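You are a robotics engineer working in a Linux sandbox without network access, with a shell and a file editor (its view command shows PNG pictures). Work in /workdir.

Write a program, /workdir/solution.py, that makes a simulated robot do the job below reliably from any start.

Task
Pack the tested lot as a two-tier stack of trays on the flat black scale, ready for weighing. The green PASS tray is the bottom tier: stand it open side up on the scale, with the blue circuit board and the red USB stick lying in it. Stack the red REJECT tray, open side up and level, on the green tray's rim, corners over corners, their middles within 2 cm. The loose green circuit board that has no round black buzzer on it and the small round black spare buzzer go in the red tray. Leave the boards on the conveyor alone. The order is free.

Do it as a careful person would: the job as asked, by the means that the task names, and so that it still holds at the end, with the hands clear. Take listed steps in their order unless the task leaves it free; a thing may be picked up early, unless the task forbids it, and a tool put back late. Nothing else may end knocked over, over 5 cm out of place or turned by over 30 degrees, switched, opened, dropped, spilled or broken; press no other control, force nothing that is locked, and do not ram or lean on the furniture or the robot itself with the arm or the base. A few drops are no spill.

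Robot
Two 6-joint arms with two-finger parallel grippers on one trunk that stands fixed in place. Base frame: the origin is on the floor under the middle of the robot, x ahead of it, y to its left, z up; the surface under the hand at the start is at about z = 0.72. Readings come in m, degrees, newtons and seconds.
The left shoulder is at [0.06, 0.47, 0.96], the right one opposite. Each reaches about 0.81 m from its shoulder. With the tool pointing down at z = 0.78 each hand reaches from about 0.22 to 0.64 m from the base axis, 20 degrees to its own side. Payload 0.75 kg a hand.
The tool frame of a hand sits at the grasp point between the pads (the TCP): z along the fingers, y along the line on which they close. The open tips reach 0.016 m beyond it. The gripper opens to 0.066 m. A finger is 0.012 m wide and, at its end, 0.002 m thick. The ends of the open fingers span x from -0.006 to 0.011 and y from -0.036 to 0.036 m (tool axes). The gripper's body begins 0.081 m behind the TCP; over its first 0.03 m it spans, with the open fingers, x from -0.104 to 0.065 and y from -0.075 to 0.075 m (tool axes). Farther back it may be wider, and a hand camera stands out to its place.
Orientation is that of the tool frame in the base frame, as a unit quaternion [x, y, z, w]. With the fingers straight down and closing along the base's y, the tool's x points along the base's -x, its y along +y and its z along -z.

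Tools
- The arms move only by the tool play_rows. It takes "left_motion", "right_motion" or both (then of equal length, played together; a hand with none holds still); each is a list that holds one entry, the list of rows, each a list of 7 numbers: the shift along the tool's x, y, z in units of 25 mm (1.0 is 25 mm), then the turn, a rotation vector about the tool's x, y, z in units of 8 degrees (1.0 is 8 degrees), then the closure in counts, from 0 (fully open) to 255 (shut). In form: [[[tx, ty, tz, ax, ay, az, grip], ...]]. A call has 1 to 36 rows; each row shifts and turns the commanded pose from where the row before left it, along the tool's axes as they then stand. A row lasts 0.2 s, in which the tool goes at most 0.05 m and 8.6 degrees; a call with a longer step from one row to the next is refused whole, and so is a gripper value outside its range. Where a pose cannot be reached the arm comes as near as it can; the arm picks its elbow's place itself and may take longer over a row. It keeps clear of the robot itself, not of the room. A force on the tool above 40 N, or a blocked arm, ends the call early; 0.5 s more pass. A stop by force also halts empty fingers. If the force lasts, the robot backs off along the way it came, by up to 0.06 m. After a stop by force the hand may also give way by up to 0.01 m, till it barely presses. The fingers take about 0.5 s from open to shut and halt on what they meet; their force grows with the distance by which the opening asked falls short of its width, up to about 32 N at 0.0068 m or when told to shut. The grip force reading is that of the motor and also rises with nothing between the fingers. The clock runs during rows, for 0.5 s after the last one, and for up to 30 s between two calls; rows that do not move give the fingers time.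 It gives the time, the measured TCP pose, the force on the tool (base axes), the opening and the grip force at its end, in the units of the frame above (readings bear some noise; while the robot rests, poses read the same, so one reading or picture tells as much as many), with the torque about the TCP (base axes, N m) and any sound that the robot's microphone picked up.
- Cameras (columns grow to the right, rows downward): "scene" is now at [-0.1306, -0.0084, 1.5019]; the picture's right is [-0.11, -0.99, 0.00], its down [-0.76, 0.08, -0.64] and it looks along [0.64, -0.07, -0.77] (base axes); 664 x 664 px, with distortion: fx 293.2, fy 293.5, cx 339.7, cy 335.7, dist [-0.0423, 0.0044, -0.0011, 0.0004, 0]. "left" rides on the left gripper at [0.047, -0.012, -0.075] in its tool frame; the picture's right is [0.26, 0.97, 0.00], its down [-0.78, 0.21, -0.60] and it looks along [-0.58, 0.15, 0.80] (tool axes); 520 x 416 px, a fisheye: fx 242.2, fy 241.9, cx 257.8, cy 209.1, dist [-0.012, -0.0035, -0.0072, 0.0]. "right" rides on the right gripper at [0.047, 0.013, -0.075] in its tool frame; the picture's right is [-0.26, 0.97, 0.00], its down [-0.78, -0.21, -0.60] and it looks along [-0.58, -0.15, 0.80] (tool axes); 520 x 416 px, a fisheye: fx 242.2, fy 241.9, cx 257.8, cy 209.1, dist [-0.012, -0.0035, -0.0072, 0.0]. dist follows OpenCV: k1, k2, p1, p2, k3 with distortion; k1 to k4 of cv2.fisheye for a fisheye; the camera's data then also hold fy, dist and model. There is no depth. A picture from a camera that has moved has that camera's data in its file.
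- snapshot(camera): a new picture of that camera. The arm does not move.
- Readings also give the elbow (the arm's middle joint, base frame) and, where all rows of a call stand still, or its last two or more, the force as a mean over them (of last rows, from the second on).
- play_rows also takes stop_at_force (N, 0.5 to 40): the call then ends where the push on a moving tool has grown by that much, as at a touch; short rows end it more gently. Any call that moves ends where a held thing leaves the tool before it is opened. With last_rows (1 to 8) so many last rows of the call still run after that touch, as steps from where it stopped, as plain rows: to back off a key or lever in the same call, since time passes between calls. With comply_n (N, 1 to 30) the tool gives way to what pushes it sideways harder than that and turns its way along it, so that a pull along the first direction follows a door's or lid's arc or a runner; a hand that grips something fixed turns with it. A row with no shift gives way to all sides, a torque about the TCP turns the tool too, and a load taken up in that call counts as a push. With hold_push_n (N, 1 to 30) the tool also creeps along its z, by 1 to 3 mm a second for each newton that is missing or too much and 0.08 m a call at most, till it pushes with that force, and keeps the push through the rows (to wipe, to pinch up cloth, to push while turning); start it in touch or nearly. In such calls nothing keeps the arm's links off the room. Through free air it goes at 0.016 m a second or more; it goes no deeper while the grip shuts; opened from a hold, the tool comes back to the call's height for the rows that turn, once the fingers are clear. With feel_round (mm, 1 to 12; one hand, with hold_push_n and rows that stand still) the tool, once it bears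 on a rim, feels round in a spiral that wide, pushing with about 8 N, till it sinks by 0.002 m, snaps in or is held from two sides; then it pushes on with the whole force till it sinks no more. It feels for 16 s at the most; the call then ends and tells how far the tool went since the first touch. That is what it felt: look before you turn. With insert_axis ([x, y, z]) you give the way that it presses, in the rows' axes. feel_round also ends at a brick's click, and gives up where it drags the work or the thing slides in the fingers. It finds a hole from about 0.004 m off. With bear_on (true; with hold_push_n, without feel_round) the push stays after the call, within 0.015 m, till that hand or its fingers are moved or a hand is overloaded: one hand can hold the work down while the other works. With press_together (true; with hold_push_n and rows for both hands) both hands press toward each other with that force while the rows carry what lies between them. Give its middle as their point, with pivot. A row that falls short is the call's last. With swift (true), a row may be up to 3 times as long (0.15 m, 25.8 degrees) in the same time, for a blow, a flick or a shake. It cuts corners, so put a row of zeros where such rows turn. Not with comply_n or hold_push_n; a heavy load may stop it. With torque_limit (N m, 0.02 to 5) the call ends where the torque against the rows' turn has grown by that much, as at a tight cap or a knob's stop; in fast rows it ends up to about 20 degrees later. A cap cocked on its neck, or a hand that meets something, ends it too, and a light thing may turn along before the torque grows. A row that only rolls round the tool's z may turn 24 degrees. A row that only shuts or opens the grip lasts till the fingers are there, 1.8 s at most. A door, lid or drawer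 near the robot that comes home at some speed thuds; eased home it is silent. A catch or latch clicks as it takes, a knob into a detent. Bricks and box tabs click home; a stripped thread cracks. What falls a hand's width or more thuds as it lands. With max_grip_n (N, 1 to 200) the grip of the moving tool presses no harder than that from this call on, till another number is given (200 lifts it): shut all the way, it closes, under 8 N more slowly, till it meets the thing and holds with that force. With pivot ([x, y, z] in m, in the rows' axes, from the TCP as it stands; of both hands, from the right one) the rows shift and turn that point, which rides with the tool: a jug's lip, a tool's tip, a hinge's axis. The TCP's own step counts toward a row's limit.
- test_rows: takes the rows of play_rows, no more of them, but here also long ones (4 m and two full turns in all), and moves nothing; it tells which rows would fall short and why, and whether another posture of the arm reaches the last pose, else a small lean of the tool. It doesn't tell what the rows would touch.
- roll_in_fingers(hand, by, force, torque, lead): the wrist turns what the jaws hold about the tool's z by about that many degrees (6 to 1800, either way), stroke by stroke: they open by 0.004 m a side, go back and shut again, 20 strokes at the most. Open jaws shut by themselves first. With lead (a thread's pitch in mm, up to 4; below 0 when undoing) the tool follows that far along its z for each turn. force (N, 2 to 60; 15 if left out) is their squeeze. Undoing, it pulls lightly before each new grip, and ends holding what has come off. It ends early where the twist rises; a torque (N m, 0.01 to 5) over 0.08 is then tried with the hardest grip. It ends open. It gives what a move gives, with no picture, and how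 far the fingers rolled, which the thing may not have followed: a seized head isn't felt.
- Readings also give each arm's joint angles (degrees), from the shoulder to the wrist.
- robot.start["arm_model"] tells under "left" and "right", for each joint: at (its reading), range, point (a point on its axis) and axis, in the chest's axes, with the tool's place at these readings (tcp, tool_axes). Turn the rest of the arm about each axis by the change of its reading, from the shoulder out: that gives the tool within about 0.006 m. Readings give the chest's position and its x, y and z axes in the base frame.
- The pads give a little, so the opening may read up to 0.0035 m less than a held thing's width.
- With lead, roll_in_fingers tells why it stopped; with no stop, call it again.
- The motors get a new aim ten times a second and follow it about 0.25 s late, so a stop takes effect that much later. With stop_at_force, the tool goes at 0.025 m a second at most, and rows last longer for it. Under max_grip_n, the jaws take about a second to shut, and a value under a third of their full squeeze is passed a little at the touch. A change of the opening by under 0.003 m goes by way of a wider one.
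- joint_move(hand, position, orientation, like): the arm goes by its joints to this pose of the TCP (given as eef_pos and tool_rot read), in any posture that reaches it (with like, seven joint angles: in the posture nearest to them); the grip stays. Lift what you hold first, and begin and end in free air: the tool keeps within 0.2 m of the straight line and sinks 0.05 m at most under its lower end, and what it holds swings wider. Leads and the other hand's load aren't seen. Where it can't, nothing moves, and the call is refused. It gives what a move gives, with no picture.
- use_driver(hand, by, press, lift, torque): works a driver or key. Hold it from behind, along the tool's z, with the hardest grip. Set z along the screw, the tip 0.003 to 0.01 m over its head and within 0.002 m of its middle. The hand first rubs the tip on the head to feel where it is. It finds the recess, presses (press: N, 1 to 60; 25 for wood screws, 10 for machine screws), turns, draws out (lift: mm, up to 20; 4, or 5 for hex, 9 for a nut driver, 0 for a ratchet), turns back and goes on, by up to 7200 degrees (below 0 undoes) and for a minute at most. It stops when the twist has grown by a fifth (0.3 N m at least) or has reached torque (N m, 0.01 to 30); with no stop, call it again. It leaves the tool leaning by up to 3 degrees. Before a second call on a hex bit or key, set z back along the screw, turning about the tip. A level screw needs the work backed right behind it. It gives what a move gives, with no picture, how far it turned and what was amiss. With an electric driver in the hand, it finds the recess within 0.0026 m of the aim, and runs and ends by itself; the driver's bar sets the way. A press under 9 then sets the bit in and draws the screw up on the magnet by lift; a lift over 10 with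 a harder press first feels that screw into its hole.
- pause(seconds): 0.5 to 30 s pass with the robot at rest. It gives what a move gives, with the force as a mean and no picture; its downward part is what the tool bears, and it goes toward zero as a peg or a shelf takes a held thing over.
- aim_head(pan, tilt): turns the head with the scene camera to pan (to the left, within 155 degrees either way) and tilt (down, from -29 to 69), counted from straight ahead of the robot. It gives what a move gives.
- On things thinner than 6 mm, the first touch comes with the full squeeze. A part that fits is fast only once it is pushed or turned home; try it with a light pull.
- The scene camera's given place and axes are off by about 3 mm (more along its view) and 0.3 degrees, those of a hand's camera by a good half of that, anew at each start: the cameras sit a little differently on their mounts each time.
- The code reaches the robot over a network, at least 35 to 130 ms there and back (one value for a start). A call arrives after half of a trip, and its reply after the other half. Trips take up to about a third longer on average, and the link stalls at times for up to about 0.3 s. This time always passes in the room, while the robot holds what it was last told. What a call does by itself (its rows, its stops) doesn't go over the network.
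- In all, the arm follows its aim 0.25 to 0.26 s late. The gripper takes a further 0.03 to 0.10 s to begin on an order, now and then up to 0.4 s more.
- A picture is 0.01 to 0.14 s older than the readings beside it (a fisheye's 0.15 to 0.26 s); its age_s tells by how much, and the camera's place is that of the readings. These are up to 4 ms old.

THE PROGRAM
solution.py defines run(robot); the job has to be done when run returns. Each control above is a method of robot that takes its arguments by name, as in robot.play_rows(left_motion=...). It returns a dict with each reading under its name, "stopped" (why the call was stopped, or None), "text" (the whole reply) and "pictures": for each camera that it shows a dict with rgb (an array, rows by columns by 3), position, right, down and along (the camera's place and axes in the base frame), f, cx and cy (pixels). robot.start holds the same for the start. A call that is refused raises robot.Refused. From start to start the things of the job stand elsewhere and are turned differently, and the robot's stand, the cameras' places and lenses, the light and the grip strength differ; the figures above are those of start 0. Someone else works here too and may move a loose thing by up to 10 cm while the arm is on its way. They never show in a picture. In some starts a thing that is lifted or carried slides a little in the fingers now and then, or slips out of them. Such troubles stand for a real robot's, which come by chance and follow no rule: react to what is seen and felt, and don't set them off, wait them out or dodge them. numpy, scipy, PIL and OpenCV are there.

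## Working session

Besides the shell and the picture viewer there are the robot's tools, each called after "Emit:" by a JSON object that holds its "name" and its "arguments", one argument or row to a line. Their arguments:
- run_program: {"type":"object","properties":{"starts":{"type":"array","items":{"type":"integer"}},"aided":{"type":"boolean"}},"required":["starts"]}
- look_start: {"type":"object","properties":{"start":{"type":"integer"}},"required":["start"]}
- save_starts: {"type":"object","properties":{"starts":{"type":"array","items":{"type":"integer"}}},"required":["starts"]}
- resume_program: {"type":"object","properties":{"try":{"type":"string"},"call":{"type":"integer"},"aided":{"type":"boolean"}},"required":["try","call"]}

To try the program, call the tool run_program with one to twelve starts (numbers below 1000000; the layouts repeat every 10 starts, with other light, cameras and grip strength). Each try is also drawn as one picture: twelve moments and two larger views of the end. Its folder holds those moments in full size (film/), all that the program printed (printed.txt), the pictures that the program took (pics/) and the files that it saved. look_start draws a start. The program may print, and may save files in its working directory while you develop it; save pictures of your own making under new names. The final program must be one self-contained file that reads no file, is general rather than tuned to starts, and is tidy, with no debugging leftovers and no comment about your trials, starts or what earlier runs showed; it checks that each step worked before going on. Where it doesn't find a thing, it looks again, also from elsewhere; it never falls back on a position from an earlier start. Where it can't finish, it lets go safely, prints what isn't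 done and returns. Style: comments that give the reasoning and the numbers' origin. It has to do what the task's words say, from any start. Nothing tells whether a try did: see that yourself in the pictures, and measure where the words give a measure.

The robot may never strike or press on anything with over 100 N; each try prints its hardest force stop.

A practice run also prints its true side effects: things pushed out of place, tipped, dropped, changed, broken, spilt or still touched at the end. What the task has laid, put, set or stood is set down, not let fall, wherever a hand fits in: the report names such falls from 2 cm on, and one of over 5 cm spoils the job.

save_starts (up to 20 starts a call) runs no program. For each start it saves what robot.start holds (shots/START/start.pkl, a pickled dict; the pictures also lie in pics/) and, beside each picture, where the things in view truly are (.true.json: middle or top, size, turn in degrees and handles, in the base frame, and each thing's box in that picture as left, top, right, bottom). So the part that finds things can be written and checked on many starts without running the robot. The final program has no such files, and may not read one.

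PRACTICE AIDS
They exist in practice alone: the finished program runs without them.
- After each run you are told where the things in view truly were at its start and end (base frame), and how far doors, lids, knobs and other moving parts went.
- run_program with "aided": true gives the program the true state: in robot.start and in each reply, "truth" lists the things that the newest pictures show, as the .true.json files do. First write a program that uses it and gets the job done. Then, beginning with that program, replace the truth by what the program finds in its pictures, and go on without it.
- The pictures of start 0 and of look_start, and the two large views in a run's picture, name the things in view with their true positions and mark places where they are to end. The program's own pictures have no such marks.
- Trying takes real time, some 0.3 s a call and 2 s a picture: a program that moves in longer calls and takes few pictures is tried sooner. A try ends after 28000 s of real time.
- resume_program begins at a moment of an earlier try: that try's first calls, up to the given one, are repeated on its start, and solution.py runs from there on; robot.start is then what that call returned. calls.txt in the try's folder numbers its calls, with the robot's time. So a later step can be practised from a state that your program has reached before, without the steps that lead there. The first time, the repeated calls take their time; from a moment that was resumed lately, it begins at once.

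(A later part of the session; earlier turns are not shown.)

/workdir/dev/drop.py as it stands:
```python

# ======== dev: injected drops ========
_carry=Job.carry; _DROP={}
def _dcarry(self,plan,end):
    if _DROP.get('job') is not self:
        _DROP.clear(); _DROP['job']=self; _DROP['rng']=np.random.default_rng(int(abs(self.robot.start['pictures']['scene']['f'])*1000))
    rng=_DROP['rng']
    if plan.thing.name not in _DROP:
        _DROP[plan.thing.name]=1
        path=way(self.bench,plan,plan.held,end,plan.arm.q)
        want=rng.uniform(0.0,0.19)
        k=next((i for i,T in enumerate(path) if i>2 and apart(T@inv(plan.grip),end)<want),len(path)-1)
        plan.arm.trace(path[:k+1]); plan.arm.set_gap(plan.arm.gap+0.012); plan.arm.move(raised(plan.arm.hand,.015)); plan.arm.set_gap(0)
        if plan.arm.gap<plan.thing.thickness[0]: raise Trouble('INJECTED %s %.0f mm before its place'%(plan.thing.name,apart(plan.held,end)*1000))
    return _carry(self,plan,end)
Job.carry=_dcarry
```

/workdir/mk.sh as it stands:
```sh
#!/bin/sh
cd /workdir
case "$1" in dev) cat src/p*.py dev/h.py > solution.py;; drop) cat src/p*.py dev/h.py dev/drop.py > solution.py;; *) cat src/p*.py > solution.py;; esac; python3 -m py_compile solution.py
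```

```bash
cd /workdir && cp src_a/* src/ 2>/dev/null; rm -rf src_a; ./mk.sh && cp solution.py dev/final_v9.py && diff dev/final_v8.py solution.py; awk 'length>120' solution.py | wc -l
```

```text
288c288
<     faint = 0.05
---
>     faint = 0.025  # a sheen can whiten a third of it
427,429c427,434
< def white_balance(picture):
<     """Gains that make the grey of the bench read 160, so that tints mean the same in every camera and light."""
<     pixels = picture["rgb"].reshape(-1, 3).astype(float)
---
> def white_balance(picture, reading=160):
>     """Gains that give the grey of the bench this reading, so that tints mean the same in every light.
> 
>     Only a strip that is bench from any stand counts, as the robot's deck and the floor have other
>     tints. What is dark, coloured or blown out in it is a thing or a finger."""
>     view = View(picture)
>     strip = np.array(list(itertools.product(np.arange(0.34, 0.52, 0.01), np.arange(-0.42, 0.42, 0.01), [TABLE])))
>     pixels = view.sample(view.rgb, view.project(strip)[None])[0]
431,432c436,437
<     grey = (level > 70) & (level < 235) & (np.ptp(pixels, axis=1) < 0.2 * level)
<     return 160 / np.median(pixels[grey], axis=0) if grey.sum() > 1000 else np.ones(3)
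---
>     grey = view.shows(strip) & (level > 70) & (level < 235) & (np.ptp(pixels, axis=1) < 0.2 * level)
>     return reading / np.median(pixels[grey], axis=0) if grey.sum() > 50 else np.ones(3)
676c681,688
<         if thing.aslant and fit.share > thing.least:
---
>         if fit.share <= thing.least:
>             continue
>         if isinstance(thing, Scale):
>             # Its logo and its shadow give edges 20 mm nearer than its ends, so its colour has to decide.
>             slid = [fit_outline(view, thing, fit.pose @ pose((x, 0, 0)), sigma) for x in (-thing.slack, thing.slack)]
>             fit = max([fit] + [other for other in slid if other.share > thing.least],
>                       key=lambda fit: fit.share * search_near(view, thing, fit.pose, 0, [0])[0])
>         if thing.aslant:
679c691
<         if fit.score > thing.faint and fit.share > thing.least:
---
>         if fit.score > thing.faint:
1134,1135c1146,1150
<             # What the scene camera sees where a hand has twice got nothing is something else.
<             if sigma is HAND_SIGMA or sum(t is thing and apart(T, fit.pose) < 15 * MM for t, T in self.misses) < 2:
---
>             # What the scene camera sees where a hand has twice got nothing is something else. So is
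>             # what would reach into the conveyor, whose front is as blue as the board.
>             missed = sum(t is thing and apart(T, fit.pose) < 15 * MM for t, T in self.misses)
>             beyond = point[0] + thing.size[1] / 2 - apply(self.rear, FRONT)[0]
>             if sigma is HAND_SIGMA or (missed < 2 and (thing is not self.blue or beyond < LEVEL_ERROR)):
1197c1212
<                     apart(fit.pose, scale.pose) < 30 * MM or fit.score < 2 * scale.faint):
---
>                     apart(fit.pose, scale.pose) < 30 * MM or fit.score < 4 * scale.faint):
1428c1443,1444
<         self.gain = white_balance(robot.start["pictures"]["scene"])
---
>         # The scene camera shows the parts small, and its blur pales them; a third more gain makes up for that.
>         self.gain = white_balance(robot.start["pictures"]["scene"], 220)
1815c1831
<             except Trouble as trouble:
---
>             except Exception as trouble:  # not even an unforeseen one may leave a thing hanging in the fingers
0
```

Emit:
{"name": "run_program", "arguments": {
  "starts": [129000,129111,129222,129333,129444,129555,129666,129777,129888,129999]
}}

```text
start 129000: the program ran to its end; ended at 390 s after 227 calls; force stops 0; side effects: none; picture: runs/072_start129000/film.png
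truly, at the start (base frame, m): pass tray middle [0.38, 0.102, 0.737], turned -90.0 degrees; kitchen scale pan top [0.428, -0.098, 0.738], turned -90.0 degrees; circuit board middle [0.546, 0.141, 0.727], turned -89.0 degrees; pass tray top [0.38, 0.102, 0.723], turned -90.0 degrees; usb stick middle [0.474, -0.226, 0.724], turned 5.0 degrees; reject tray middle [0.378, -0.402, 0.737], turned -90.0 degrees; circuit board without a buzzer middle [0.337, 0.368, 0.726], turned -82.0 degrees; reject tray top [0.378, -0.402, 0.723], turned -90.0 degrees; spare buzzer middle [0.612, -0.239, 0.725], turned -11.0 degrees; kitchen scale tare button middle [0.324, -0.153, 0.739], slid to -0.0 (shut 0.0, open 0.002); kitchen scale middle [0.41, -0.098, 0.729], turned -90.0 degrees; number five board carrier middle [0.63, -0.048, 0.733], turned 0.0 degrees; right switch lead middle [0.774, -0.233, 0.853]; right cylinder cable middle [0.782, -0.191, 0.851]; right fibre loop middle [0.79, -0.29, 0.829]; black stop button middle [0.6, 0.33, 0.779], slid to -0.0 (shut 0.0, open 0.005)
truly, at the end (base frame, m): pass tray middle [0.416, -0.092, 0.755], turned -87.0 degrees; kitchen scale pan top [0.428, -0.098, 0.738], turned -90.0 degrees; pass tray top [0.416, -0.092, 0.741], turned -87.0 degrees; reject tray middle [0.417, -0.09, 0.79], turned 93.0 degrees; circuit board without a buzzer middle [0.418, -0.072, 0.783], turned 3.0 degrees; reject tray top [0.417, -0.09, 0.776], turned 93.0 degrees; spare buzzer middle [0.436, -0.127, 0.782], turned -37.0 degrees; kitchen scale tare button middle [0.324, -0.153, 0.739], slid to -0.0 (shut 0.0, open 0.002); station selector middle [0.6, 0.455, 0.784], turned to 60.0 degrees (shut 0.0, open 120.0); green start button middle [0.6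, 0.39, 0.779], slid to -0.0 (shut 0.0, open 0.005); speed dial middle [0.6, 0.525, 0.784], turned to 60.0 degrees (shut 0.0, open 120.0); black stop button middle [0.6, 0.33, 0.779], slid to -0.0 (shut 0.0, open 0.005); kitchen scale middle [0.41, -0.098, 0.729], turned -90.0 degrees; direction switch middle [0.6, 0.595, 0.784], turned to 90.0 degrees (shut 0.0, open 90.0)
truly, parts that move: kitchen scale tare button slides from 0 (shut) to 2 (open) mm: -0 at the start, -0 to -0 on the way, -0 at the end; black stop button slides from 0 (shut) to 5 (open) mm: -0 at the start, -0 to -0 on the way, -0 at the end; station selector turns from 0 (shut) to 120 (open) degrees: 60 at the start, 60 to 60 on the way, 60 at the end; green start button slides from 0 (shut) to 5 (open) mm: -0 at the start, -0 to -0 on the way, -0 at the end; speed dial turns from 0 (shut) to 120 (open) degrees: 60 at the start, 60 to 60 on the way, 60 at the end; direction switch turns from 0 (shut) to 90 (open) degrees: 90 at the start, 90 to 90 on the way, 90 at the end; red emergency stop slides from 0 (shut) to 8 (open) mm: 0 at the start, 0 to 0 on the way, 0 at the end; right near clamp jaw slides from 0 (shut) to 60 (open) mm: 0.3 at the start, 0.3 to 0.3 on the way, 0.3 at the end

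start 129111: the program ran to its end; ended at 413 s after 232 calls; force stops 0; side effects: none; picture: runs/072_start129111/film.png
truly, at the start (base frame, m): pass tray middle [0.354, 0.275, 0.737], turned -91.0 degrees; kitchen scale pan top [0.428, 0.056, 0.738], turned -90.0 degrees; circuit board middle [0.486, 0.192, 0.727], turned 86.0 degrees; pass tray top [0.354, 0.275, 0.723], turned -91.0 degrees; usb stick middle [0.46, -0.325, 0.724], turned -70.0 degrees; reject tray middle [0.35, -0.175, 0.737], turned -90.0 degrees; circuit board without a buzzer middle [0.341, 0.479, 0.726], turned 156.0 degrees; reject tray top [0.35, -0.175, 0.723], turned -90.0 degrees; spare buzzer middle [0.465, -0.251, 0.725], turned -47.0 degrees; kitchen scale tare button middle [0.324, 0.001, 0.739], slid to -0.0 (shut 0.0, open 0.002); kitchen scale middle [0.41, 0.056, 0.729], turned -90.0 degrees; black stop button middle [0.6, 0.33, 0.779], slid to -0.0 (shut 0.0, open 0.005); green start button middle [0.6, 0.39, 0.779], slid to -0.0 (shut 0.0, open 0.005); number five board carrier middle [0.63, 0.106, 0.733], turned 0.0 degrees; red emergency stop middle [0.695, 0.335, 0.799], slid to 0.0 (shut 0.0, open 0.008); station selector middle [0.6, 0.455, 0.784], turned to 60.0 degrees (shut 0.0, open 120.0)
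truly, at the end (base frame, m): pass tray middle [0.424, 0.05, 0.755], turned -91.0 degrees; kitchen scale pan top [0.428, 0.056, 0.738], turned -90.0 degrees; pass tray top [0.424, 0.05, 0.741], turned -91.0 degrees; reject tray middle [0.423, 0.049, 0.79], turned -91.0 degrees; circuit board without a buzzer middle [0.428, 0.063, 0.783], turned 178.0 degrees; reject tray top [0.423, 0.049, 0.776], turned -91.0 degrees; spare buzzer middle [0.411, 0.007, 0.782], turned -19.0 degrees; station selector middle [0.6, 0.455, 0.784], turned to 60.0 degrees (shut 0.0, open 120.0); green start button middle [0.6, 0.39, 0.779], slid to -0.0 (shut 0.0, open 0.005); speed dial middle [0.6, 0.525, 0.784], turned to 60.0 degrees (shut 0.0, open 120.0); black stop button middle [0.6, 0.33, 0.779], slid to -0.0 (shut 0.0, open 0.005); direction switch middle [0.6, 0.595, 0.784], turned to 90.0 degrees (shut 0.0, open 90.0)
truly, parts that move: kitchen scale tare button slides from 0 (shut) to 2 (open) mm: -0 at the start, -0 to -0 on the way, -0 at the end; black stop button slides from 0 (shut) to 5 (open) mm: -0 at the start, -0 to -0 on the way, -0 at the end; green start button slides from 0 (shut) to 5 (open) mm: -0 at the start, -0 to -0 on the way, -0 at the end; red emergency stop slides from 0 (shut) to 8 (open) mm: 0 at the start, 0 to 0 on the way, 0 at the end; station selector turns from 0 (shut) to 120 (open) degrees: 60 at the start, 60 to 60 on the way, 60 at the end; speed dial turns from 0 (shut) to 120 (open) degrees: 60 at the start, 60 to 60 on the way, 60 at the end; direction switch turns from 0 (shut) to 90 (open) degrees: 90 at the start, 90 to 90 on the way, 90 at the end; main switch turns from 0 (shut) to 90 (open) degrees: 90 at the start, 90 to 90 on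 the way, 90 at the end

start 129222: the program ran to its end; ended at 384 s after 220 calls; force stops 0; side effects: none; picture: runs/072_start129222/film.png
truly, at the start (base frame, m): pass tray middle [0.294, 0.134, 0.737], turned -89.0 degrees; kitchen scale pan top [0.378, -0.082, 0.738], turned -90.0 degrees; circuit board middle [0.457, 0.101, 0.727], turned 148.0 degrees; pass tray top [0.294, 0.134, 0.723], turned -89.0 degrees; usb stick middle [0.575, -0.283, 0.724], turned -105.0 degrees; reject tray middle [0.365, -0.406, 0.737], turned -90.0 degrees; circuit board without a buzzer middle [0.407, 0.346, 0.726], turned -90.0 degrees; reject tray top [0.365, -0.406, 0.723], turned -90.0 degrees; spare buzzer middle [0.565, -0.17, 0.725], turned -38.0 degrees; kitchen scale tare button middle [0.274, -0.137, 0.739], slid to -0.0 (shut 0.0, open 0.002); kitchen scale middle [0.36, -0.082, 0.729], turned -90.0 degrees; black stop button middle [0.55, 0.28, 0.779], slid to -0.0 (shut 0.0, open 0.005); number five board carrier middle [0.58, -0.032, 0.733], turned 0.0 degrees; green start button middle [0.55, 0.34, 0.779], slid to -0.0 (shut 0.0, open 0.005); right cylinder cable middle [0.732, -0.241, 0.851]; right switch lead middle [0.724, -0.283, 0.853]
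truly, at the end (base frame, m): pass tray middle [0.375, -0.08, 0.755], turned -89.0 degrees; kitchen scale pan top [0.378, -0.082, 0.738], turned -90.0 degrees; pass tray top [0.375, -0.08, 0.741], turned -89.0 degrees; reject tray middle [0.377, -0.08, 0.79], turned 91.0 degrees; circuit board without a buzzer middle [0.377, -0.061, 0.783], turned -180.0 degrees; reject tray top [0.377, -0.08, 0.776], turned 91.0 degrees; spare buzzer middle [0.388, -0.12, 0.782], turned -99.0 degrees; station selector middle [0.55, 0.405, 0.784], turned to 60.0 degrees (shut 0.0, open 120.0); speed dial middle [0.55, 0.475, 0.784], turned to 60.0 degrees (shut 0.0, open 120.0); kitchen scale tare button middle [0.274, -0.137, 0.739], slid to -0.0 (shut 0.0, open 0.002); direction switch middle [0.55, 0.545, 0.784], turned to 90.0 degrees (shut 0.0, open 90.0); green start button middle [0.55, 0.34, 0.779], slid to -0.0 (shut 0.0, open 0.005); black stop button middle [0.55, 0.28, 0.779], slid to -0.0 (shut 0.0, open 0.005); kitchen scale middle [0.36, -0.082, 0.729], turned -90.0 degrees; red emergency stop middle [0.645, 0.285, 0.799], slid to 0.0 (shut 0.0, open 0.008); blue spot switch middle [0.645, 0.615, 0.784], turned to 90.0 degrees (shut 0.0, open 90.0)
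truly, parts that move: kitchen scale tare button slides from 0 (shut) to 2 (open) mm: -0 at the start, -0 to -0 on the way, -0 at the end; black stop button slides from 0 (shut) to 5 (open) mm: -0 at the start, -0 to -0 on the way, -0 at the end; green start button slides from 0 (shut) to 5 (open) mm: -0 at the start, -0 to -0 on the way, -0 at the end; speed dial turns from 0 (shut) to 120 (open) degrees: 60 at the start, 60 to 60 on the way, 60 at the end; station selector turns from 0 (shut) to 120 (open) degrees: 60 at the start, 60 to 60 on the way, 60 at the end; direction switch turns from 0 (shut) to 90 (open) degrees: 90 at the start, 90 to 90 on the way, 90 at the end; main switch turns from 0 (shut) to 90 (open) degrees: 90 at the start, 90 to 90 on the way, 90 at the end; red emergency stop slides from 0 (shut) to 8 (open) mm: 0 at the start, 0 to 0 on the way, 0 at the end

start 129333: the program ran to its end; ended at 390 s after 237 calls; force stops 0; side effects: none; picture: runs/072_start129333/film.png
truly, at the start (base frame, m): pass tray middle [0.294, 0.219, 0.737], turned 76.0 degrees; kitchen scale pan top [0.378, 0.023, 0.738], turned -90.0 degrees; circuit board middle [0.45, 0.228, 0.727], turned 155.0 degrees; pass tray top [0.294, 0.219, 0.723], turned 76.0 degrees; usb stick middle [0.375, -0.301, 0.724], turned 65.0 degrees; reject tray middle [0.3, -0.158, 0.737], turned -90.0 degrees; circuit board without a buzzer middle [0.392, 0.421, 0.726], turned -134.0 degrees; reject tray top [0.3, -0.158, 0.723], turned -90.0 degrees; spare buzzer middle [0.562, -0.117, 0.725], turned 47.0 degrees; kitchen scale middle [0.36, 0.023, 0.729], turned -90.0 degrees; kitchen scale tare button middle [0.274, -0.032, 0.739], slid to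 -0.0 (shut 0.0, open 0.002); black stop button middle [0.55, 0.28, 0.779], slid to -0.0 (shut 0.0, open 0.005); green start button middle [0.55, 0.34, 0.779], slid to -0.0 (shut 0.0, open 0.005); station selector middle [0.55, 0.405, 0.784], turned to 60.0 degrees (shut 0.0, open 120.0); number five board carrier middle [0.58, 0.073, 0.733], turned 0.0 degrees; red emergency stop middle [0.645, 0.285, 0.799], slid to 0.0 (shut 0.0, open 0.008)
truly, at the end (base frame, m): pass tray middle [0.371, 0.022, 0.755], turned 93.0 degrees; kitchen scale pan top [0.378, 0.023, 0.738], turned -90.0 degrees; pass tray top [0.371, 0.022, 0.741], turned 93.0 degrees; reject tray middle [0.371, 0.023, 0.79], turned -87.0 degrees; circuit board without a buzzer middle [0.369, 0.041, 0.783], turned -178.0 degrees; reject tray top [0.371, 0.023, 0.776], turned -87.0 degrees; spare buzzer middle [0.387, -0.017, 0.782], turned -10.0 degrees; speed dial middle [0.55, 0.475, 0.784], turned to 60.0 degrees (shut 0.0, open 120.0); station selector middle [0.55, 0.405, 0.784], turned to 60.0 degrees (shut 0.0, open 120.0); direction switch middle [0.55, 0.545, 0.784], turned to 90.0 degrees (shut 0.0, open 90.0); green start button middle [0.55, 0.34, 0.779], slid to -0.0 (shut 0.0, open 0.005); black stop button middle [0.55, 0.28, 0.779], slid to -0.0 (shut 0.0, open 0.005); red emergency stop middle [0.645, 0.285, 0.799], slid to 0.0 (shut 0.0, open 0.008); kitchen scale tare button middle [0.274, -0.032, 0.739], slid to -0.0 (shut 0.0, open 0.002); blue spot switch middle [0.645, 0.615, 0.784], turned to 90.0 degrees (shut 0.0, open 90.0); right switch lead middle [0.724, -0.283, 0.853]
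truly, parts that move: kitchen scale tare button slides from 0 (shut) to 2 (open) mm: -0 at the start, -0 to -0 on the way, -0 at the end; black stop button slides from 0 (shut) to 5 (open) mm: -0 at the start, -0 to -0 on the way, -0 at the end; green start button slides from 0 (shut) to 5 (open) mm: -0 at the start, -0 to -0 on the way, -0 at the end; station selector turns from 0 (shut) to 120 (open) degrees: 60 at the start, 60 to 60 on the way, 60 at the end; red emergency stop slides from 0 (shut) to 8 (open) mm: 0 at the start, 0 to 0 on the way, 0 at the end; speed dial turns from 0 (shut) to 120 (open) degrees: 60 at the start, 60 to 60 on the way, 60 at the end; direction switch turns from 0 (shut) to 90 (open) degrees: 90 at the start, 90 to 90 on the way, 90 at the end; main switch turns from 0 (shut) to 90 (open) degrees: 90 at the start, 90 to 90 on the way, 90 at the end

start 129444: the program ran to its end; ended at 375 s after 232 calls; force stops 0; side effects: none; picture: runs/072_start129444/film.png
truly, at the start (base frame, m): pass tray middle [0.38, 0.154, 0.737], turned -90.0 degrees; kitchen scale pan top [0.428, -0.046, 0.738], turned -90.0 degrees; circuit board middle [0.495, 0.171, 0.727], turned 0.0 degrees; pass tray top [0.38, 0.154, 0.723], turned -90.0 degrees; usb stick middle [0.571, -0.342, 0.724], turned 155.0 degrees; reject tray middle [0.36, -0.314, 0.737], turned -90.0 degrees; circuit board without a buzzer middle [0.414, 0.321, 0.726], turned 144.0 degrees; reject tray top [0.36, -0.314, 0.723], turned -90.0 degrees; kitchen scale tare button middle [0.324, -0.101, 0.739], slid to -0.0 (shut 0.0, open 0.002); kitchen scale middle [0.41, -0.046, 0.729], turned -90.0 degrees; black stop button middle [0.6, 0.33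, 0.779], slid to -0.0 (shut 0.0, open 0.005); right switch lead middle [0.774, -0.233, 0.853]; right cylinder cable middle [0.782, -0.191, 0.851]; number five board carrier middle [0.63, 0.004, 0.733], turned 0.0 degrees; green start button middle [0.6, 0.39, 0.779], slid to -0.0 (shut 0.0, open 0.005); right fibre loop middle [0.79, -0.29, 0.829]
truly, at the end (base frame, m): pass tray middle [0.421, -0.048, 0.755], turned -90.0 degrees; kitchen scale pan top [0.428, -0.046, 0.738], turned -90.0 degrees; pass tray top [0.421, -0.048, 0.741], turned -90.0 degrees; reject tray middle [0.422, -0.048, 0.79], turned 90.0 degrees; circuit board without a buzzer middle [0.422, -0.068, 0.783], turned 180.0 degrees; reject tray top [0.422, -0.048, 0.776], turned 90.0 degrees; spare buzzer middle [0.408, -0.008, 0.782], turned 31.0 degrees; station selector middle [0.6, 0.455, 0.784], turned to 60.0 degrees (shut 0.0, open 120.0); kitchen scale tare button middle [0.324, -0.101, 0.739], slid to -0.0 (shut 0.0, open 0.002); green start button middle [0.6, 0.39, 0.779], slid to -0.0 (shut 0.0, open 0.005); speed dial middle [0.6, 0.525, 0.784], turned to 60.0 degrees (shut 0.0, open 120.0); black stop button middle [0.6, 0.33, 0.779], slid to -0.0 (shut 0.0, open 0.005); direction switch middle [0.6, 0.595, 0.784], turned to 90.0 degrees (shut 0.0, open 90.0); kitchen scale middle [0.41, -0.046, 0.729], turned -90.0 degrees; red emergency stop middle [0.695, 0.335, 0.799], slid to 0.0 (shut 0.0, open 0.008)
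truly, parts that move: kitchen scale tare button slides from 0 (shut) to 2 (open) mm: -0 at the start, -0 to -0 on the way, -0 at the end; black stop button slides from 0 (shut) to 5 (open) mm: -0 at the start, -0 to -0 on the way, -0 at the end; green start button slides from 0 (shut) to 5 (open) mm: -0 at the start, -0 to -0 on the way, -0 at the end; station selector turns from 0 (shut) to 120 (open) degrees: 60 at the start, 60 to 60 on the way, 60 at the end; speed dial turns from 0 (shut) to 120 (open) degrees: 60 at the start, 60 to 60 on the way, 60 at the end; direction switch turns from 0 (shut) to 90 (open) degrees: 90 at the start, 90 to 90 on the way, 90 at the end; main switch turns from 0 (shut) to 90 (open) degrees: 90 at the start, 90 to 90 on the way, 90 at the end; red emergency stop slides from 0 (shut) to 8 (open) mm: 0 at the start, 0 to 0 on the way, 0 at the end

start 129555: the program ran to its end; ended at 418 s after 231 calls; force stops 0; side effects: none; picture: runs/072_start129555/film.png
truly, at the start (base frame, m): pass tray middle [0.304, 0.098, 0.737], turned -175.0 degrees; kitchen scale pan top [0.378, -0.09, 0.738], turned -90.0 degrees; circuit board middle [0.526, 0.157, 0.727], turned 91.0 degrees; pass tray top [0.304, 0.098, 0.723], turned -175.0 degrees; usb stick middle [0.496, -0.336, 0.724], turned -40.0 degrees; reject tray middle [0.331, -0.336, 0.737], turned -90.0 degrees; circuit board without a buzzer middle [0.305, 0.235, 0.726], turned -52.0 degrees; reject tray top [0.331, -0.336, 0.723], turned -90.0 degrees; spare buzzer middle [0.45, -0.24, 0.725], turned 177.0 degrees; kitchen scale tare button middle [0.274, -0.145, 0.739], slid to -0.0 (shut 0.0, open 0.002); kitchen scale middle [0.36, -0.09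, 0.729], turned -90.0 degrees; number five board carrier middle [0.58, -0.04, 0.733], turned 0.0 degrees; right switch lead middle [0.724, -0.233, 0.853]; black stop button middle [0.55, 0.33, 0.779], slid to -0.0 (shut 0.0, open 0.005); right cylinder cable middle [0.732, -0.191, 0.851]; green start button middle [0.55, 0.39, 0.779], slid to -0.0 (shut 0.0, open 0.005)
truly, at the end (base frame, m): pass tray middle [0.378, -0.081, 0.755], turned 90.0 degrees; kitchen scale pan top [0.378, -0.09, 0.738], turned -90.0 degrees; pass tray top [0.378, -0.081, 0.741], turned 90.0 degrees; reject tray middle [0.379, -0.081, 0.79], turned 91.0 degrees; circuit board without a buzzer middle [0.378, -0.061, 0.783], turned 0.0 degrees; reject tray top [0.379, -0.081, 0.776], turned 91.0 degrees; spare buzzer middle [0.369, -0.12, 0.782], turned -152.0 degrees; station selector middle [0.55, 0.455, 0.784], turned to 60.0 degrees (shut 0.0, open 120.0); kitchen scale tare button middle [0.274, -0.145, 0.739], slid to -0.0 (shut 0.0, open 0.002); green start button middle [0.55, 0.39, 0.779], slid to -0.0 (shut 0.0, open 0.005); speed dial middle [0.55, 0.525, 0.784], turned to 60.0 degrees (shut 0.0, open 120.0); black stop button middle [0.55, 0.33, 0.779], slid to -0.0 (shut 0.0, open 0.005); direction switch middle [0.55, 0.595, 0.784], turned to 90.0 degrees (shut 0.0, open 90.0); kitchen scale middle [0.36, -0.09, 0.729], turned -90.0 degrees; red emergency stop middle [0.645, 0.335, 0.799], slid to 0.0 (shut 0.0, open 0.008)
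truly, parts that move: kitchen scale tare button slides from 0 (shut) to 2 (open) mm: -0 at the start, -0 to -0 on the way, -0 at the end; black stop button slides from 0 (shut) to 5 (open) mm: -0 at the start, -0 to -0 on the way, -0 at the end; green start button slides from 0 (shut) to 5 (open) mm: -0 at the start, -0 to -0 on the way, -0 at the end; station selector turns from 0 (shut) to 120 (open) degrees: 60 at the start, 60 to 60 on the way, 60 at the end; speed dial turns from 0 (shut) to 120 (open) degrees: 60 at the start, 60 to 60 on the way, 60 at the end; direction switch turns from 0 (shut) to 90 (open) degrees: 90 at the start, 90 to 90 on the way, 90 at the end; main switch turns from 0 (shut) to 90 (open) degrees: 90 at the start, 90 to 90 on the way, 90 at the end; right near clamp jaw slides from 0 (shut) to 60 (open) mm: 0.3 at the start, 0.3 to 0.3 on the way, 0.3 at the end

start 129666: the program ran to its end; ended at 416 s after 230 calls; force stops 0; side effects: none; picture: runs/072_start129666/film.png
truly, at the start (base frame, m): pass tray middle [0.383, 0.231, 0.737], turned 100.0 degrees; kitchen scale pan top [0.428, 0.041, 0.738], turned -90.0 degrees; circuit board middle [0.546, 0.221, 0.727], turned 145.0 degrees; pass tray top [0.383, 0.231, 0.723], turned 100.0 degrees; usb stick middle [0.52, -0.351, 0.724], turned -8.0 degrees; reject tray middle [0.377, -0.272, 0.737], turned -90.0 degrees; circuit board without a buzzer middle [0.473, 0.396, 0.726], turned -7.0 degrees; reject tray top [0.377, -0.272, 0.723], turned -90.0 degrees; spare buzzer middle [0.526, -0.144, 0.725], turned 100.0 degrees; kitchen scale tare button middle [0.324, -0.014, 0.739], slid to -0.0 (shut 0.0, open 0.002); black stop button middle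 [0.6, 0.33, 0.779], slid to -0.0 (shut 0.0, open 0.005); kitchen scale middle [0.41, 0.041, 0.729], turned -90.0 degrees; green start button middle [0.6, 0.39, 0.779], slid to -0.0 (shut 0.0, open 0.005); red emergency stop middle [0.695, 0.335, 0.799], slid to 0.0 (shut 0.0, open 0.008); station selector middle [0.6, 0.455, 0.784], turned to 60.0 degrees (shut 0.0, open 120.0); number five board carrier middle [0.63, 0.091, 0.733], turned 0.0 degrees
truly, at the end (base frame, m): pass tray middle [0.421, 0.039, 0.755], turned 90.0 degrees; kitchen scale pan top [0.428, 0.041, 0.738], turned -90.0 degrees; pass tray top [0.421, 0.039, 0.741], turned 90.0 degrees; usb stick middle [0.422, -0.005, 0.746], turned -1.0 degrees; reject tray middle [0.42, 0.041, 0.79], turned -90.0 degrees; circuit board without a buzzer middle [0.42, 0.064, 0.783], turned 0.0 degrees; reject tray top [0.42, 0.041, 0.776], turned -90.0 degrees; spare buzzer middle [0.41, 0.002, 0.782], turned 130.0 degrees; station selector middle [0.6, 0.455, 0.784], turned to 60.0 degrees (shut 0.0, open 120.0); green start button middle [0.6, 0.39, 0.779], slid to -0.0 (shut 0.0, open 0.005); speed dial middle [0.6, 0.525, 0.784], turned to 60.0 degrees (shut 0.0, open 120.0); black stop button middle [0.6, 0.33, 0.779], slid to -0.0 (shut 0.0, open 0.005); direction switch middle [0.6, 0.595, 0.784], turned to 90.0 degrees (shut 0.0, open 90.0); kitchen scale tare button middle [0.324, -0.014, 0.739], slid to -0.0 (shut 0.0, open 0.002)
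truly, parts that move: kitchen scale tare button slides from 0 (shut) to 2 (open) mm: -0 at the start, -0 to -0 on the way, -0 at the end; black stop button slides from 0 (shut) to 5 (open) mm: -0 at the start, -0 to -0 on the way, -0 at the end; green start button slides from 0 (shut) to 5 (open) mm: -0 at the start, -0 to -0 on the way, -0 at the end; red emergency stop slides from 0 (shut) to 8 (open) mm: 0 at the start, 0 to 0 on the way, 0 at the end; station selector turns from 0 (shut) to 120 (open) degrees: 60 at the start, 60 to 60 on the way, 60 at the end; speed dial turns from 0 (shut) to 120 (open) degrees: 60 at the start, 60 to 60 on the way, 60 at the end; direction switch turns from 0 (shut) to 90 (open) degrees: 90 at the start, 90 to 90 on the way, 90 at the end; main switch turns from 0 (shut) to 90 (open) degrees: 90 at the start, 90 to 90 on the way, 90 at the end

start 129777: the program ran to its end; ended at 405 s after 235 calls; force stops 0; side effects: none; picture: runs/072_start129777/film.png
truly, at the start (base frame, m): pass tray middle [0.363, 0.213, 0.737], turned -174.0 degrees; kitchen scale pan top [0.378, -0.116, 0.738], turned -90.0 degrees; circuit board middle [0.468, 0.099, 0.727], turned 90.0 degrees; pass tray top [0.363, 0.213, 0.723], turned -174.0 degrees; usb stick middle [0.514, -0.249, 0.724], turned -29.0 degrees; reject tray middle [0.346, -0.367, 0.737], turned -90.0 degrees; circuit board without a buzzer middle [0.368, 0.357, 0.726], turned 174.0 degrees; reject tray top [0.346, -0.367, 0.723], turned -90.0 degrees; spare buzzer middle [0.462, -0.26, 0.725], turned 29.0 degrees; kitchen scale tare button middle [0.274, -0.171, 0.739], slid to -0.0 (shut 0.0, open 0.002); kitchen scale middle [0.36,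 -0.116, 0.729], turned -90.0 degrees; black stop button middle [0.55, 0.28, 0.779], slid to -0.0 (shut 0.0, open 0.005); green start button middle [0.55, 0.34, 0.779], slid to -0.0 (shut 0.0, open 0.005); red emergency stop middle [0.645, 0.285, 0.799], slid to 0.0 (shut 0.0, open 0.008); number five board carrier middle [0.58, -0.066, 0.733], turned 0.0 degrees; right switch lead middle [0.724, -0.283, 0.853]
truly, at the end (base frame, m): pass tray middle [0.371, -0.12, 0.755], turned 88.0 degrees; kitchen scale pan top [0.378, -0.116, 0.738], turned -90.0 degrees; pass tray top [0.371, -0.12, 0.741], turned 88.0 degrees; reject tray middle [0.371, -0.119, 0.79], turned 88.0 degrees; circuit board without a buzzer middle [0.379, -0.099, 0.783], turned 178.0 degrees; reject tray top [0.371, -0.119, 0.776], turned 88.0 degrees; spare buzzer middle [0.36, -0.159, 0.782], turned 58.0 degrees; kitchen scale tare button middle [0.274, -0.171, 0.739], slid to -0.0 (shut 0.0, open 0.002); station selector middle [0.55, 0.405, 0.784], turned to 60.0 degrees (shut 0.0, open 120.0); speed dial middle [0.55, 0.475, 0.784], turned to 60.0 degrees (shut 0.0, open 120.0); green start button middle [0.55, 0.34, 0.779], slid to -0.0 (shut 0.0, open 0.005); direction switch middle [0.55, 0.545, 0.784], turned to 90.0 degrees (shut 0.0, open 90.0); black stop button middle [0.55, 0.28, 0.779], slid to -0.0 (shut 0.0, open 0.005); kitchen scale middle [0.36, -0.116, 0.729], turned -90.0 degrees; red emergency stop middle [0.645, 0.285, 0.799], slid to 0.0 (shut 0.0, open 0.008); blue spot switch middle [0.645, 0.615, 0.784], turned to 90.0 degrees (shut 0.0, open 90.0)
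truly, parts that move: kitchen scale tare button slides from 0 (shut) to 2 (open) mm: -0 at the start, -0 to -0 on the way, -0 at the end; black stop button slides from 0 (shut) to 5 (open) mm: -0 at the start, -0 to -0 on the way, -0 at the end; green start button slides from 0 (shut) to 5 (open) mm: -0 at the start, -0 to -0 on the way, -0 at the end; red emergency stop slides from 0 (shut) to 8 (open) mm: 0 at the start, 0 to 0 on the way, 0 at the end; station selector turns from 0 (shut) to 120 (open) degrees: 60 at the start, 60 to 60 on the way, 60 at the end; speed dial turns from 0 (shut) to 120 (open) degrees: 60 at the start, 60 to 60 on the way, 60 at the end; direction switch turns from 0 (shut) to 90 (open) degrees: 90 at the start, 90 to 90 on the way, 90 at the end; right near clamp jaw slides from 0 (shut) to 60 (open) mm: 0.3 at the start, 0.3 to 0.3 on the way, 0.3 at the end

start 129888: the program ran to its end; ended at 463 s after 258 calls; force stops 0; side effects: none; picture: runs/072_start129888/film.png
truly, at the start (base frame, m): pass tray middle [0.298, 0.158, 0.737], turned 100.0 degrees; kitchen scale pan top [0.407, -0.05, 0.738], turned -90.0 degrees; circuit board middle [0.483, 0.155, 0.727], turned 113.0 degrees; pass tray top [0.298, 0.158, 0.723], turned 100.0 degrees; usb stick middle [0.465, -0.292, 0.724], turned -174.0 degrees; reject tray middle [0.299, -0.365, 0.737], turned -90.0 degrees; circuit board without a buzzer middle [0.455, 0.359, 0.726], turned -85.0 degrees; reject tray top [0.299, -0.365, 0.723], turned -90.0 degrees; spare buzzer middle [0.537, -0.135, 0.725], turned 171.0 degrees; kitchen scale tare button middle [0.303, -0.105, 0.739], slid to -0.0 (shut 0.0, open 0.002); black stop button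 middle [0.55, 0.28, 0.779], slid to -0.0 (shut 0.0, open 0.005); kitchen scale middle [0.389, -0.05, 0.729], turned -90.0 degrees; green start button middle [0.55, 0.34, 0.779], slid to -0.0 (shut 0.0, open 0.005); red emergency stop middle [0.645, 0.285, 0.799], slid to 0.0 (shut 0.0, open 0.008); station selector middle [0.55, 0.405, 0.784], turned to 60.0 degrees (shut 0.0, open 120.0); number five board carrier middle [0.609, 0.0, 0.733], turned 0.0 degrees
truly, at the end (base frame, m): pass tray middle [0.394, -0.049, 0.755], turned 89.0 degrees; kitchen scale pan top [0.407, -0.05, 0.738], turned -90.0 degrees; pass tray top [0.394, -0.049, 0.741], turned 89.0 degrees; reject tray middle [0.395, -0.047, 0.79], turned 90.0 degrees; circuit board without a buzzer middle [0.396, -0.067, 0.783], turned 179.0 degrees; reject tray top [0.395, -0.047, 0.776], turned 90.0 degrees; spare buzzer middle [0.383, -0.007, 0.782], turned -129.0 degrees; speed dial middle [0.55, 0.475, 0.784], turned to 60.0 degrees (shut 0.0, open 120.0); station selector middle [0.55, 0.405, 0.784], turned to 60.0 degrees (shut 0.0, open 120.0); direction switch middle [0.55, 0.545, 0.784], turned to 90.0 degrees (shut 0.0, open 90.0); green start button middle [0.55, 0.34, 0.779], slid to -0.0 (shut 0.0, open 0.005); black stop button middle [0.55, 0.28, 0.779], slid to -0.0 (shut 0.0, open 0.005); kitchen scale tare button middle [0.303, -0.105, 0.739], slid to -0.0 (shut 0.0, open 0.002); red emergency stop middle [0.645, 0.285, 0.799], slid to 0.0 (shut 0.0, open 0.008); kitchen scale middle [0.389, -0.05, 0.729], turned -90.0 degrees; blue spot switch middle [0.645, 0.615, 0.784], turned to 90.0 degrees (shut 0.0, open 90.0)
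truly, parts that move: kitchen scale tare button slides from 0 (shut) to 2 (open) mm: -0 at the start, -0 to -0 on the way, -0 at the end; black stop button slides from 0 (shut) to 5 (open) mm: -0 at the start, -0 to -0 on the way, -0 at the end; green start button slides from 0 (shut) to 5 (open) mm: -0 at the start, -0 to -0 on the way, -0 at the end; red emergency stop slides from 0 (shut) to 8 (open) mm: 0 at the start, 0 to 0 on the way, 0 at the end; station selector turns from 0 (shut) to 120 (open) degrees: 60 at the start, 60 to 60 on the way, 60 at the end; speed dial turns from 0 (shut) to 120 (open) degrees: 60 at the start, 60 to 60 on the way, 60 at the end; direction switch turns from 0 (shut) to 90 (open) degrees: 90 at the start, 90 to 90 on the way, 90 at the end; main switch turns from 0 (shut) to 90 (open) degrees: 90 at the start, 90 to 90 on the way, 90 at the end
Trying again, as no arm can take the blue board to the green tray.
Trying again, as the left arm cannot reach far enough.

start 129999: the program ran to its end; ended at 387 s after 235 calls; force stops 0; side effects: none; picture: runs/072_start129999/film.png
truly, at the start (base frame, m): pass tray middle [0.347, 0.221, 0.737], turned -107.0 degrees; kitchen scale pan top [0.395, 0.0, 0.738], turned -90.0 degrees; circuit board middle [0.597, 0.196, 0.727], turned -130.0 degrees; pass tray top [0.347, 0.221, 0.723], turned -107.0 degrees; usb stick middle [0.568, -0.347, 0.724], turned 168.0 degrees; reject tray middle [0.36, -0.296, 0.737], turned -90.0 degrees; circuit board without a buzzer middle [0.477, 0.331, 0.726], turned 7.0 degrees; reject tray top [0.36, -0.296, 0.723], turned -90.0 degrees; spare buzzer middle [0.401, -0.111, 0.725], turned 0.0 degrees; kitchen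 scale tare button middle [0.291, -0.055, 0.739], slid to -0.0 (shut 0.0, open 0.002); kitchen scale middle [0.377, 0.0, 0.729], turned -90.0 degrees; black stop button middle [0.6, 0.33, 0.779], slid to -0.0 (shut 0.0, open 0.005); number five board carrier middle [0.597, 0.05, 0.733], turned 0.0 degrees; green start button middle [0.6, 0.39, 0.779], slid to -0.0 (shut 0.0, open 0.005); red emergency stop middle [0.695, 0.335, 0.799], slid to 0.0 (shut 0.0, open 0.008); station selector middle [0.6, 0.455, 0.784], turned to 60.0 degrees (shut 0.0, open 120.0)
truly, at the end (base frame, m): pass tray middle [0.393, -0.002, 0.755], turned -90.0 degrees; kitchen scale pan top [0.395, 0.0, 0.738], turned -90.0 degrees; pass tray top [0.393, -0.002, 0.741], turned -90.0 degrees; reject tray middle [0.395, -0.001, 0.79], turned -89.0 degrees; circuit board without a buzzer middle [0.395, 0.02, 0.783], turned 1.0 degrees; reject tray top [0.395, -0.001, 0.776], turned -89.0 degrees; spare buzzer middle [0.411, -0.038, 0.782], turned -2.0 degrees; station selector middle [0.6, 0.455, 0.784], turned to 60.0 degrees (shut 0.0, open 120.0); green start button middle [0.6, 0.39, 0.779], slid to -0.0 (shut 0.0, open 0.005); speed dial middle [0.6, 0.525, 0.784], turned to 60.0 degrees (shut 0.0, open 120.0); black stop button middle [0.6, 0.33, 0.779], slid to -0.0 (shut 0.0, open 0.005); direction switch middle [0.6, 0.595, 0.784], turned to 90.0 degrees (shut 0.0, open 90.0); kitchen scale tare button middle [0.291, -0.055, 0.739], slid to -0.0 (shut 0.0, open 0.002); red emergency stop middle [0.695, 0.335, 0.799], slid to 0.0 (shut 0.0, open 0.008)
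truly, parts that move: kitchen scale tare button slides from 0 (shut) to 2 (open) mm: -0 at the start, -0 to -0 on the way, -0 at the end; black stop button slides from 0 (shut) to 5 (open) mm: -0 at the start, -0 to -0 on the way, -0 at the end; green start button slides from 0 (shut) to 5 (open) mm: -0 at the start, -0 to -0 on the way, -0 at the end; red emergency stop slides from 0 (shut) to 8 (open) mm: 0 at the start, 0 to 0 on the way, 0 at the end; station selector turns from 0 (shut) to 120 (open) degrees: 60 at the start, 60 to 60 on the way, 60 at the end; speed dial turns from 0 (shut) to 120 (open) degrees: 60 at the start, 60 to 60 on the way, 60 at the end; direction switch turns from 0 (shut) to 90 (open) degrees: 90 at the start, 90 to 90 on the way, 90 at the end; main switch turns from 0 (shut) to 90 (open) degrees: 90 at the start, 90 to 90 on the way, 90 at the end
```

```bash
cd /workdir; cd dev && python3 proof.py 072; cp ../v/a.png ../v/b.png; cd ..; cat > dev/sv.py <<'E'
import glob,cv2,numpy as np,os,sys
rows=[]
for s in sys.argv[1:]:
    fs=sorted(glob.glob('/workdir/runs/%s/pics/*scene.png'%s))[1:]
    o=[]
    for f in fs:
        im=cv2.resize(cv2.imread(f)[250:420,130:490],None,fx=1.4,fy=1.4,interpolation=cv2.INTER_CUBIC)
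        cv2.putText(im,s+' '+os.path.basename(f)[:3],(4,14),0,.5,(0,255,255),1); o.append(im)
    while len(o)%3: o.append(o[0]*0)
    rows+=[np.hstack(o[i:i+3]) for i in range(0,len(o),3)]
cv2.imwrite('/workdir/v/a.png',np.vstack(rows))
E
python3 dev/sv.py 072_start129888; ls runs/072_start129888/pics/*.png | awk -F/ '{print $NF}' | tr '\n' ' '
```

```text
000_left.png 000_right.png 000_scene.png 007_scene.png 011_right.png 016_right.png 018_right.png 030_right.png 035_right.png 057_right.png 061_scene.png 065_left.png 070_left.png 078_left.png 095_scene.png 098_right.png 101_right.png 104_right.png 118_right.png 135_right.png 137_scene.png 139_left.png 143_left.png 145_left.png 149_left.png 153_scene.png 155_left.png 160_left.png 162_left.png 174_scene.png 176_left.png 180_left.png 182_left.png 195_left.png 213_left.png 215_scene.png 218_right.png 223_right.png 230_left.png 234_left.png 236_left.png 238_left.png 246_left.png 252_left.png 254_scene.png 256_left.png 260_left.png 263_left.png 275_left.png 295_left.png 297_scene.png 
```

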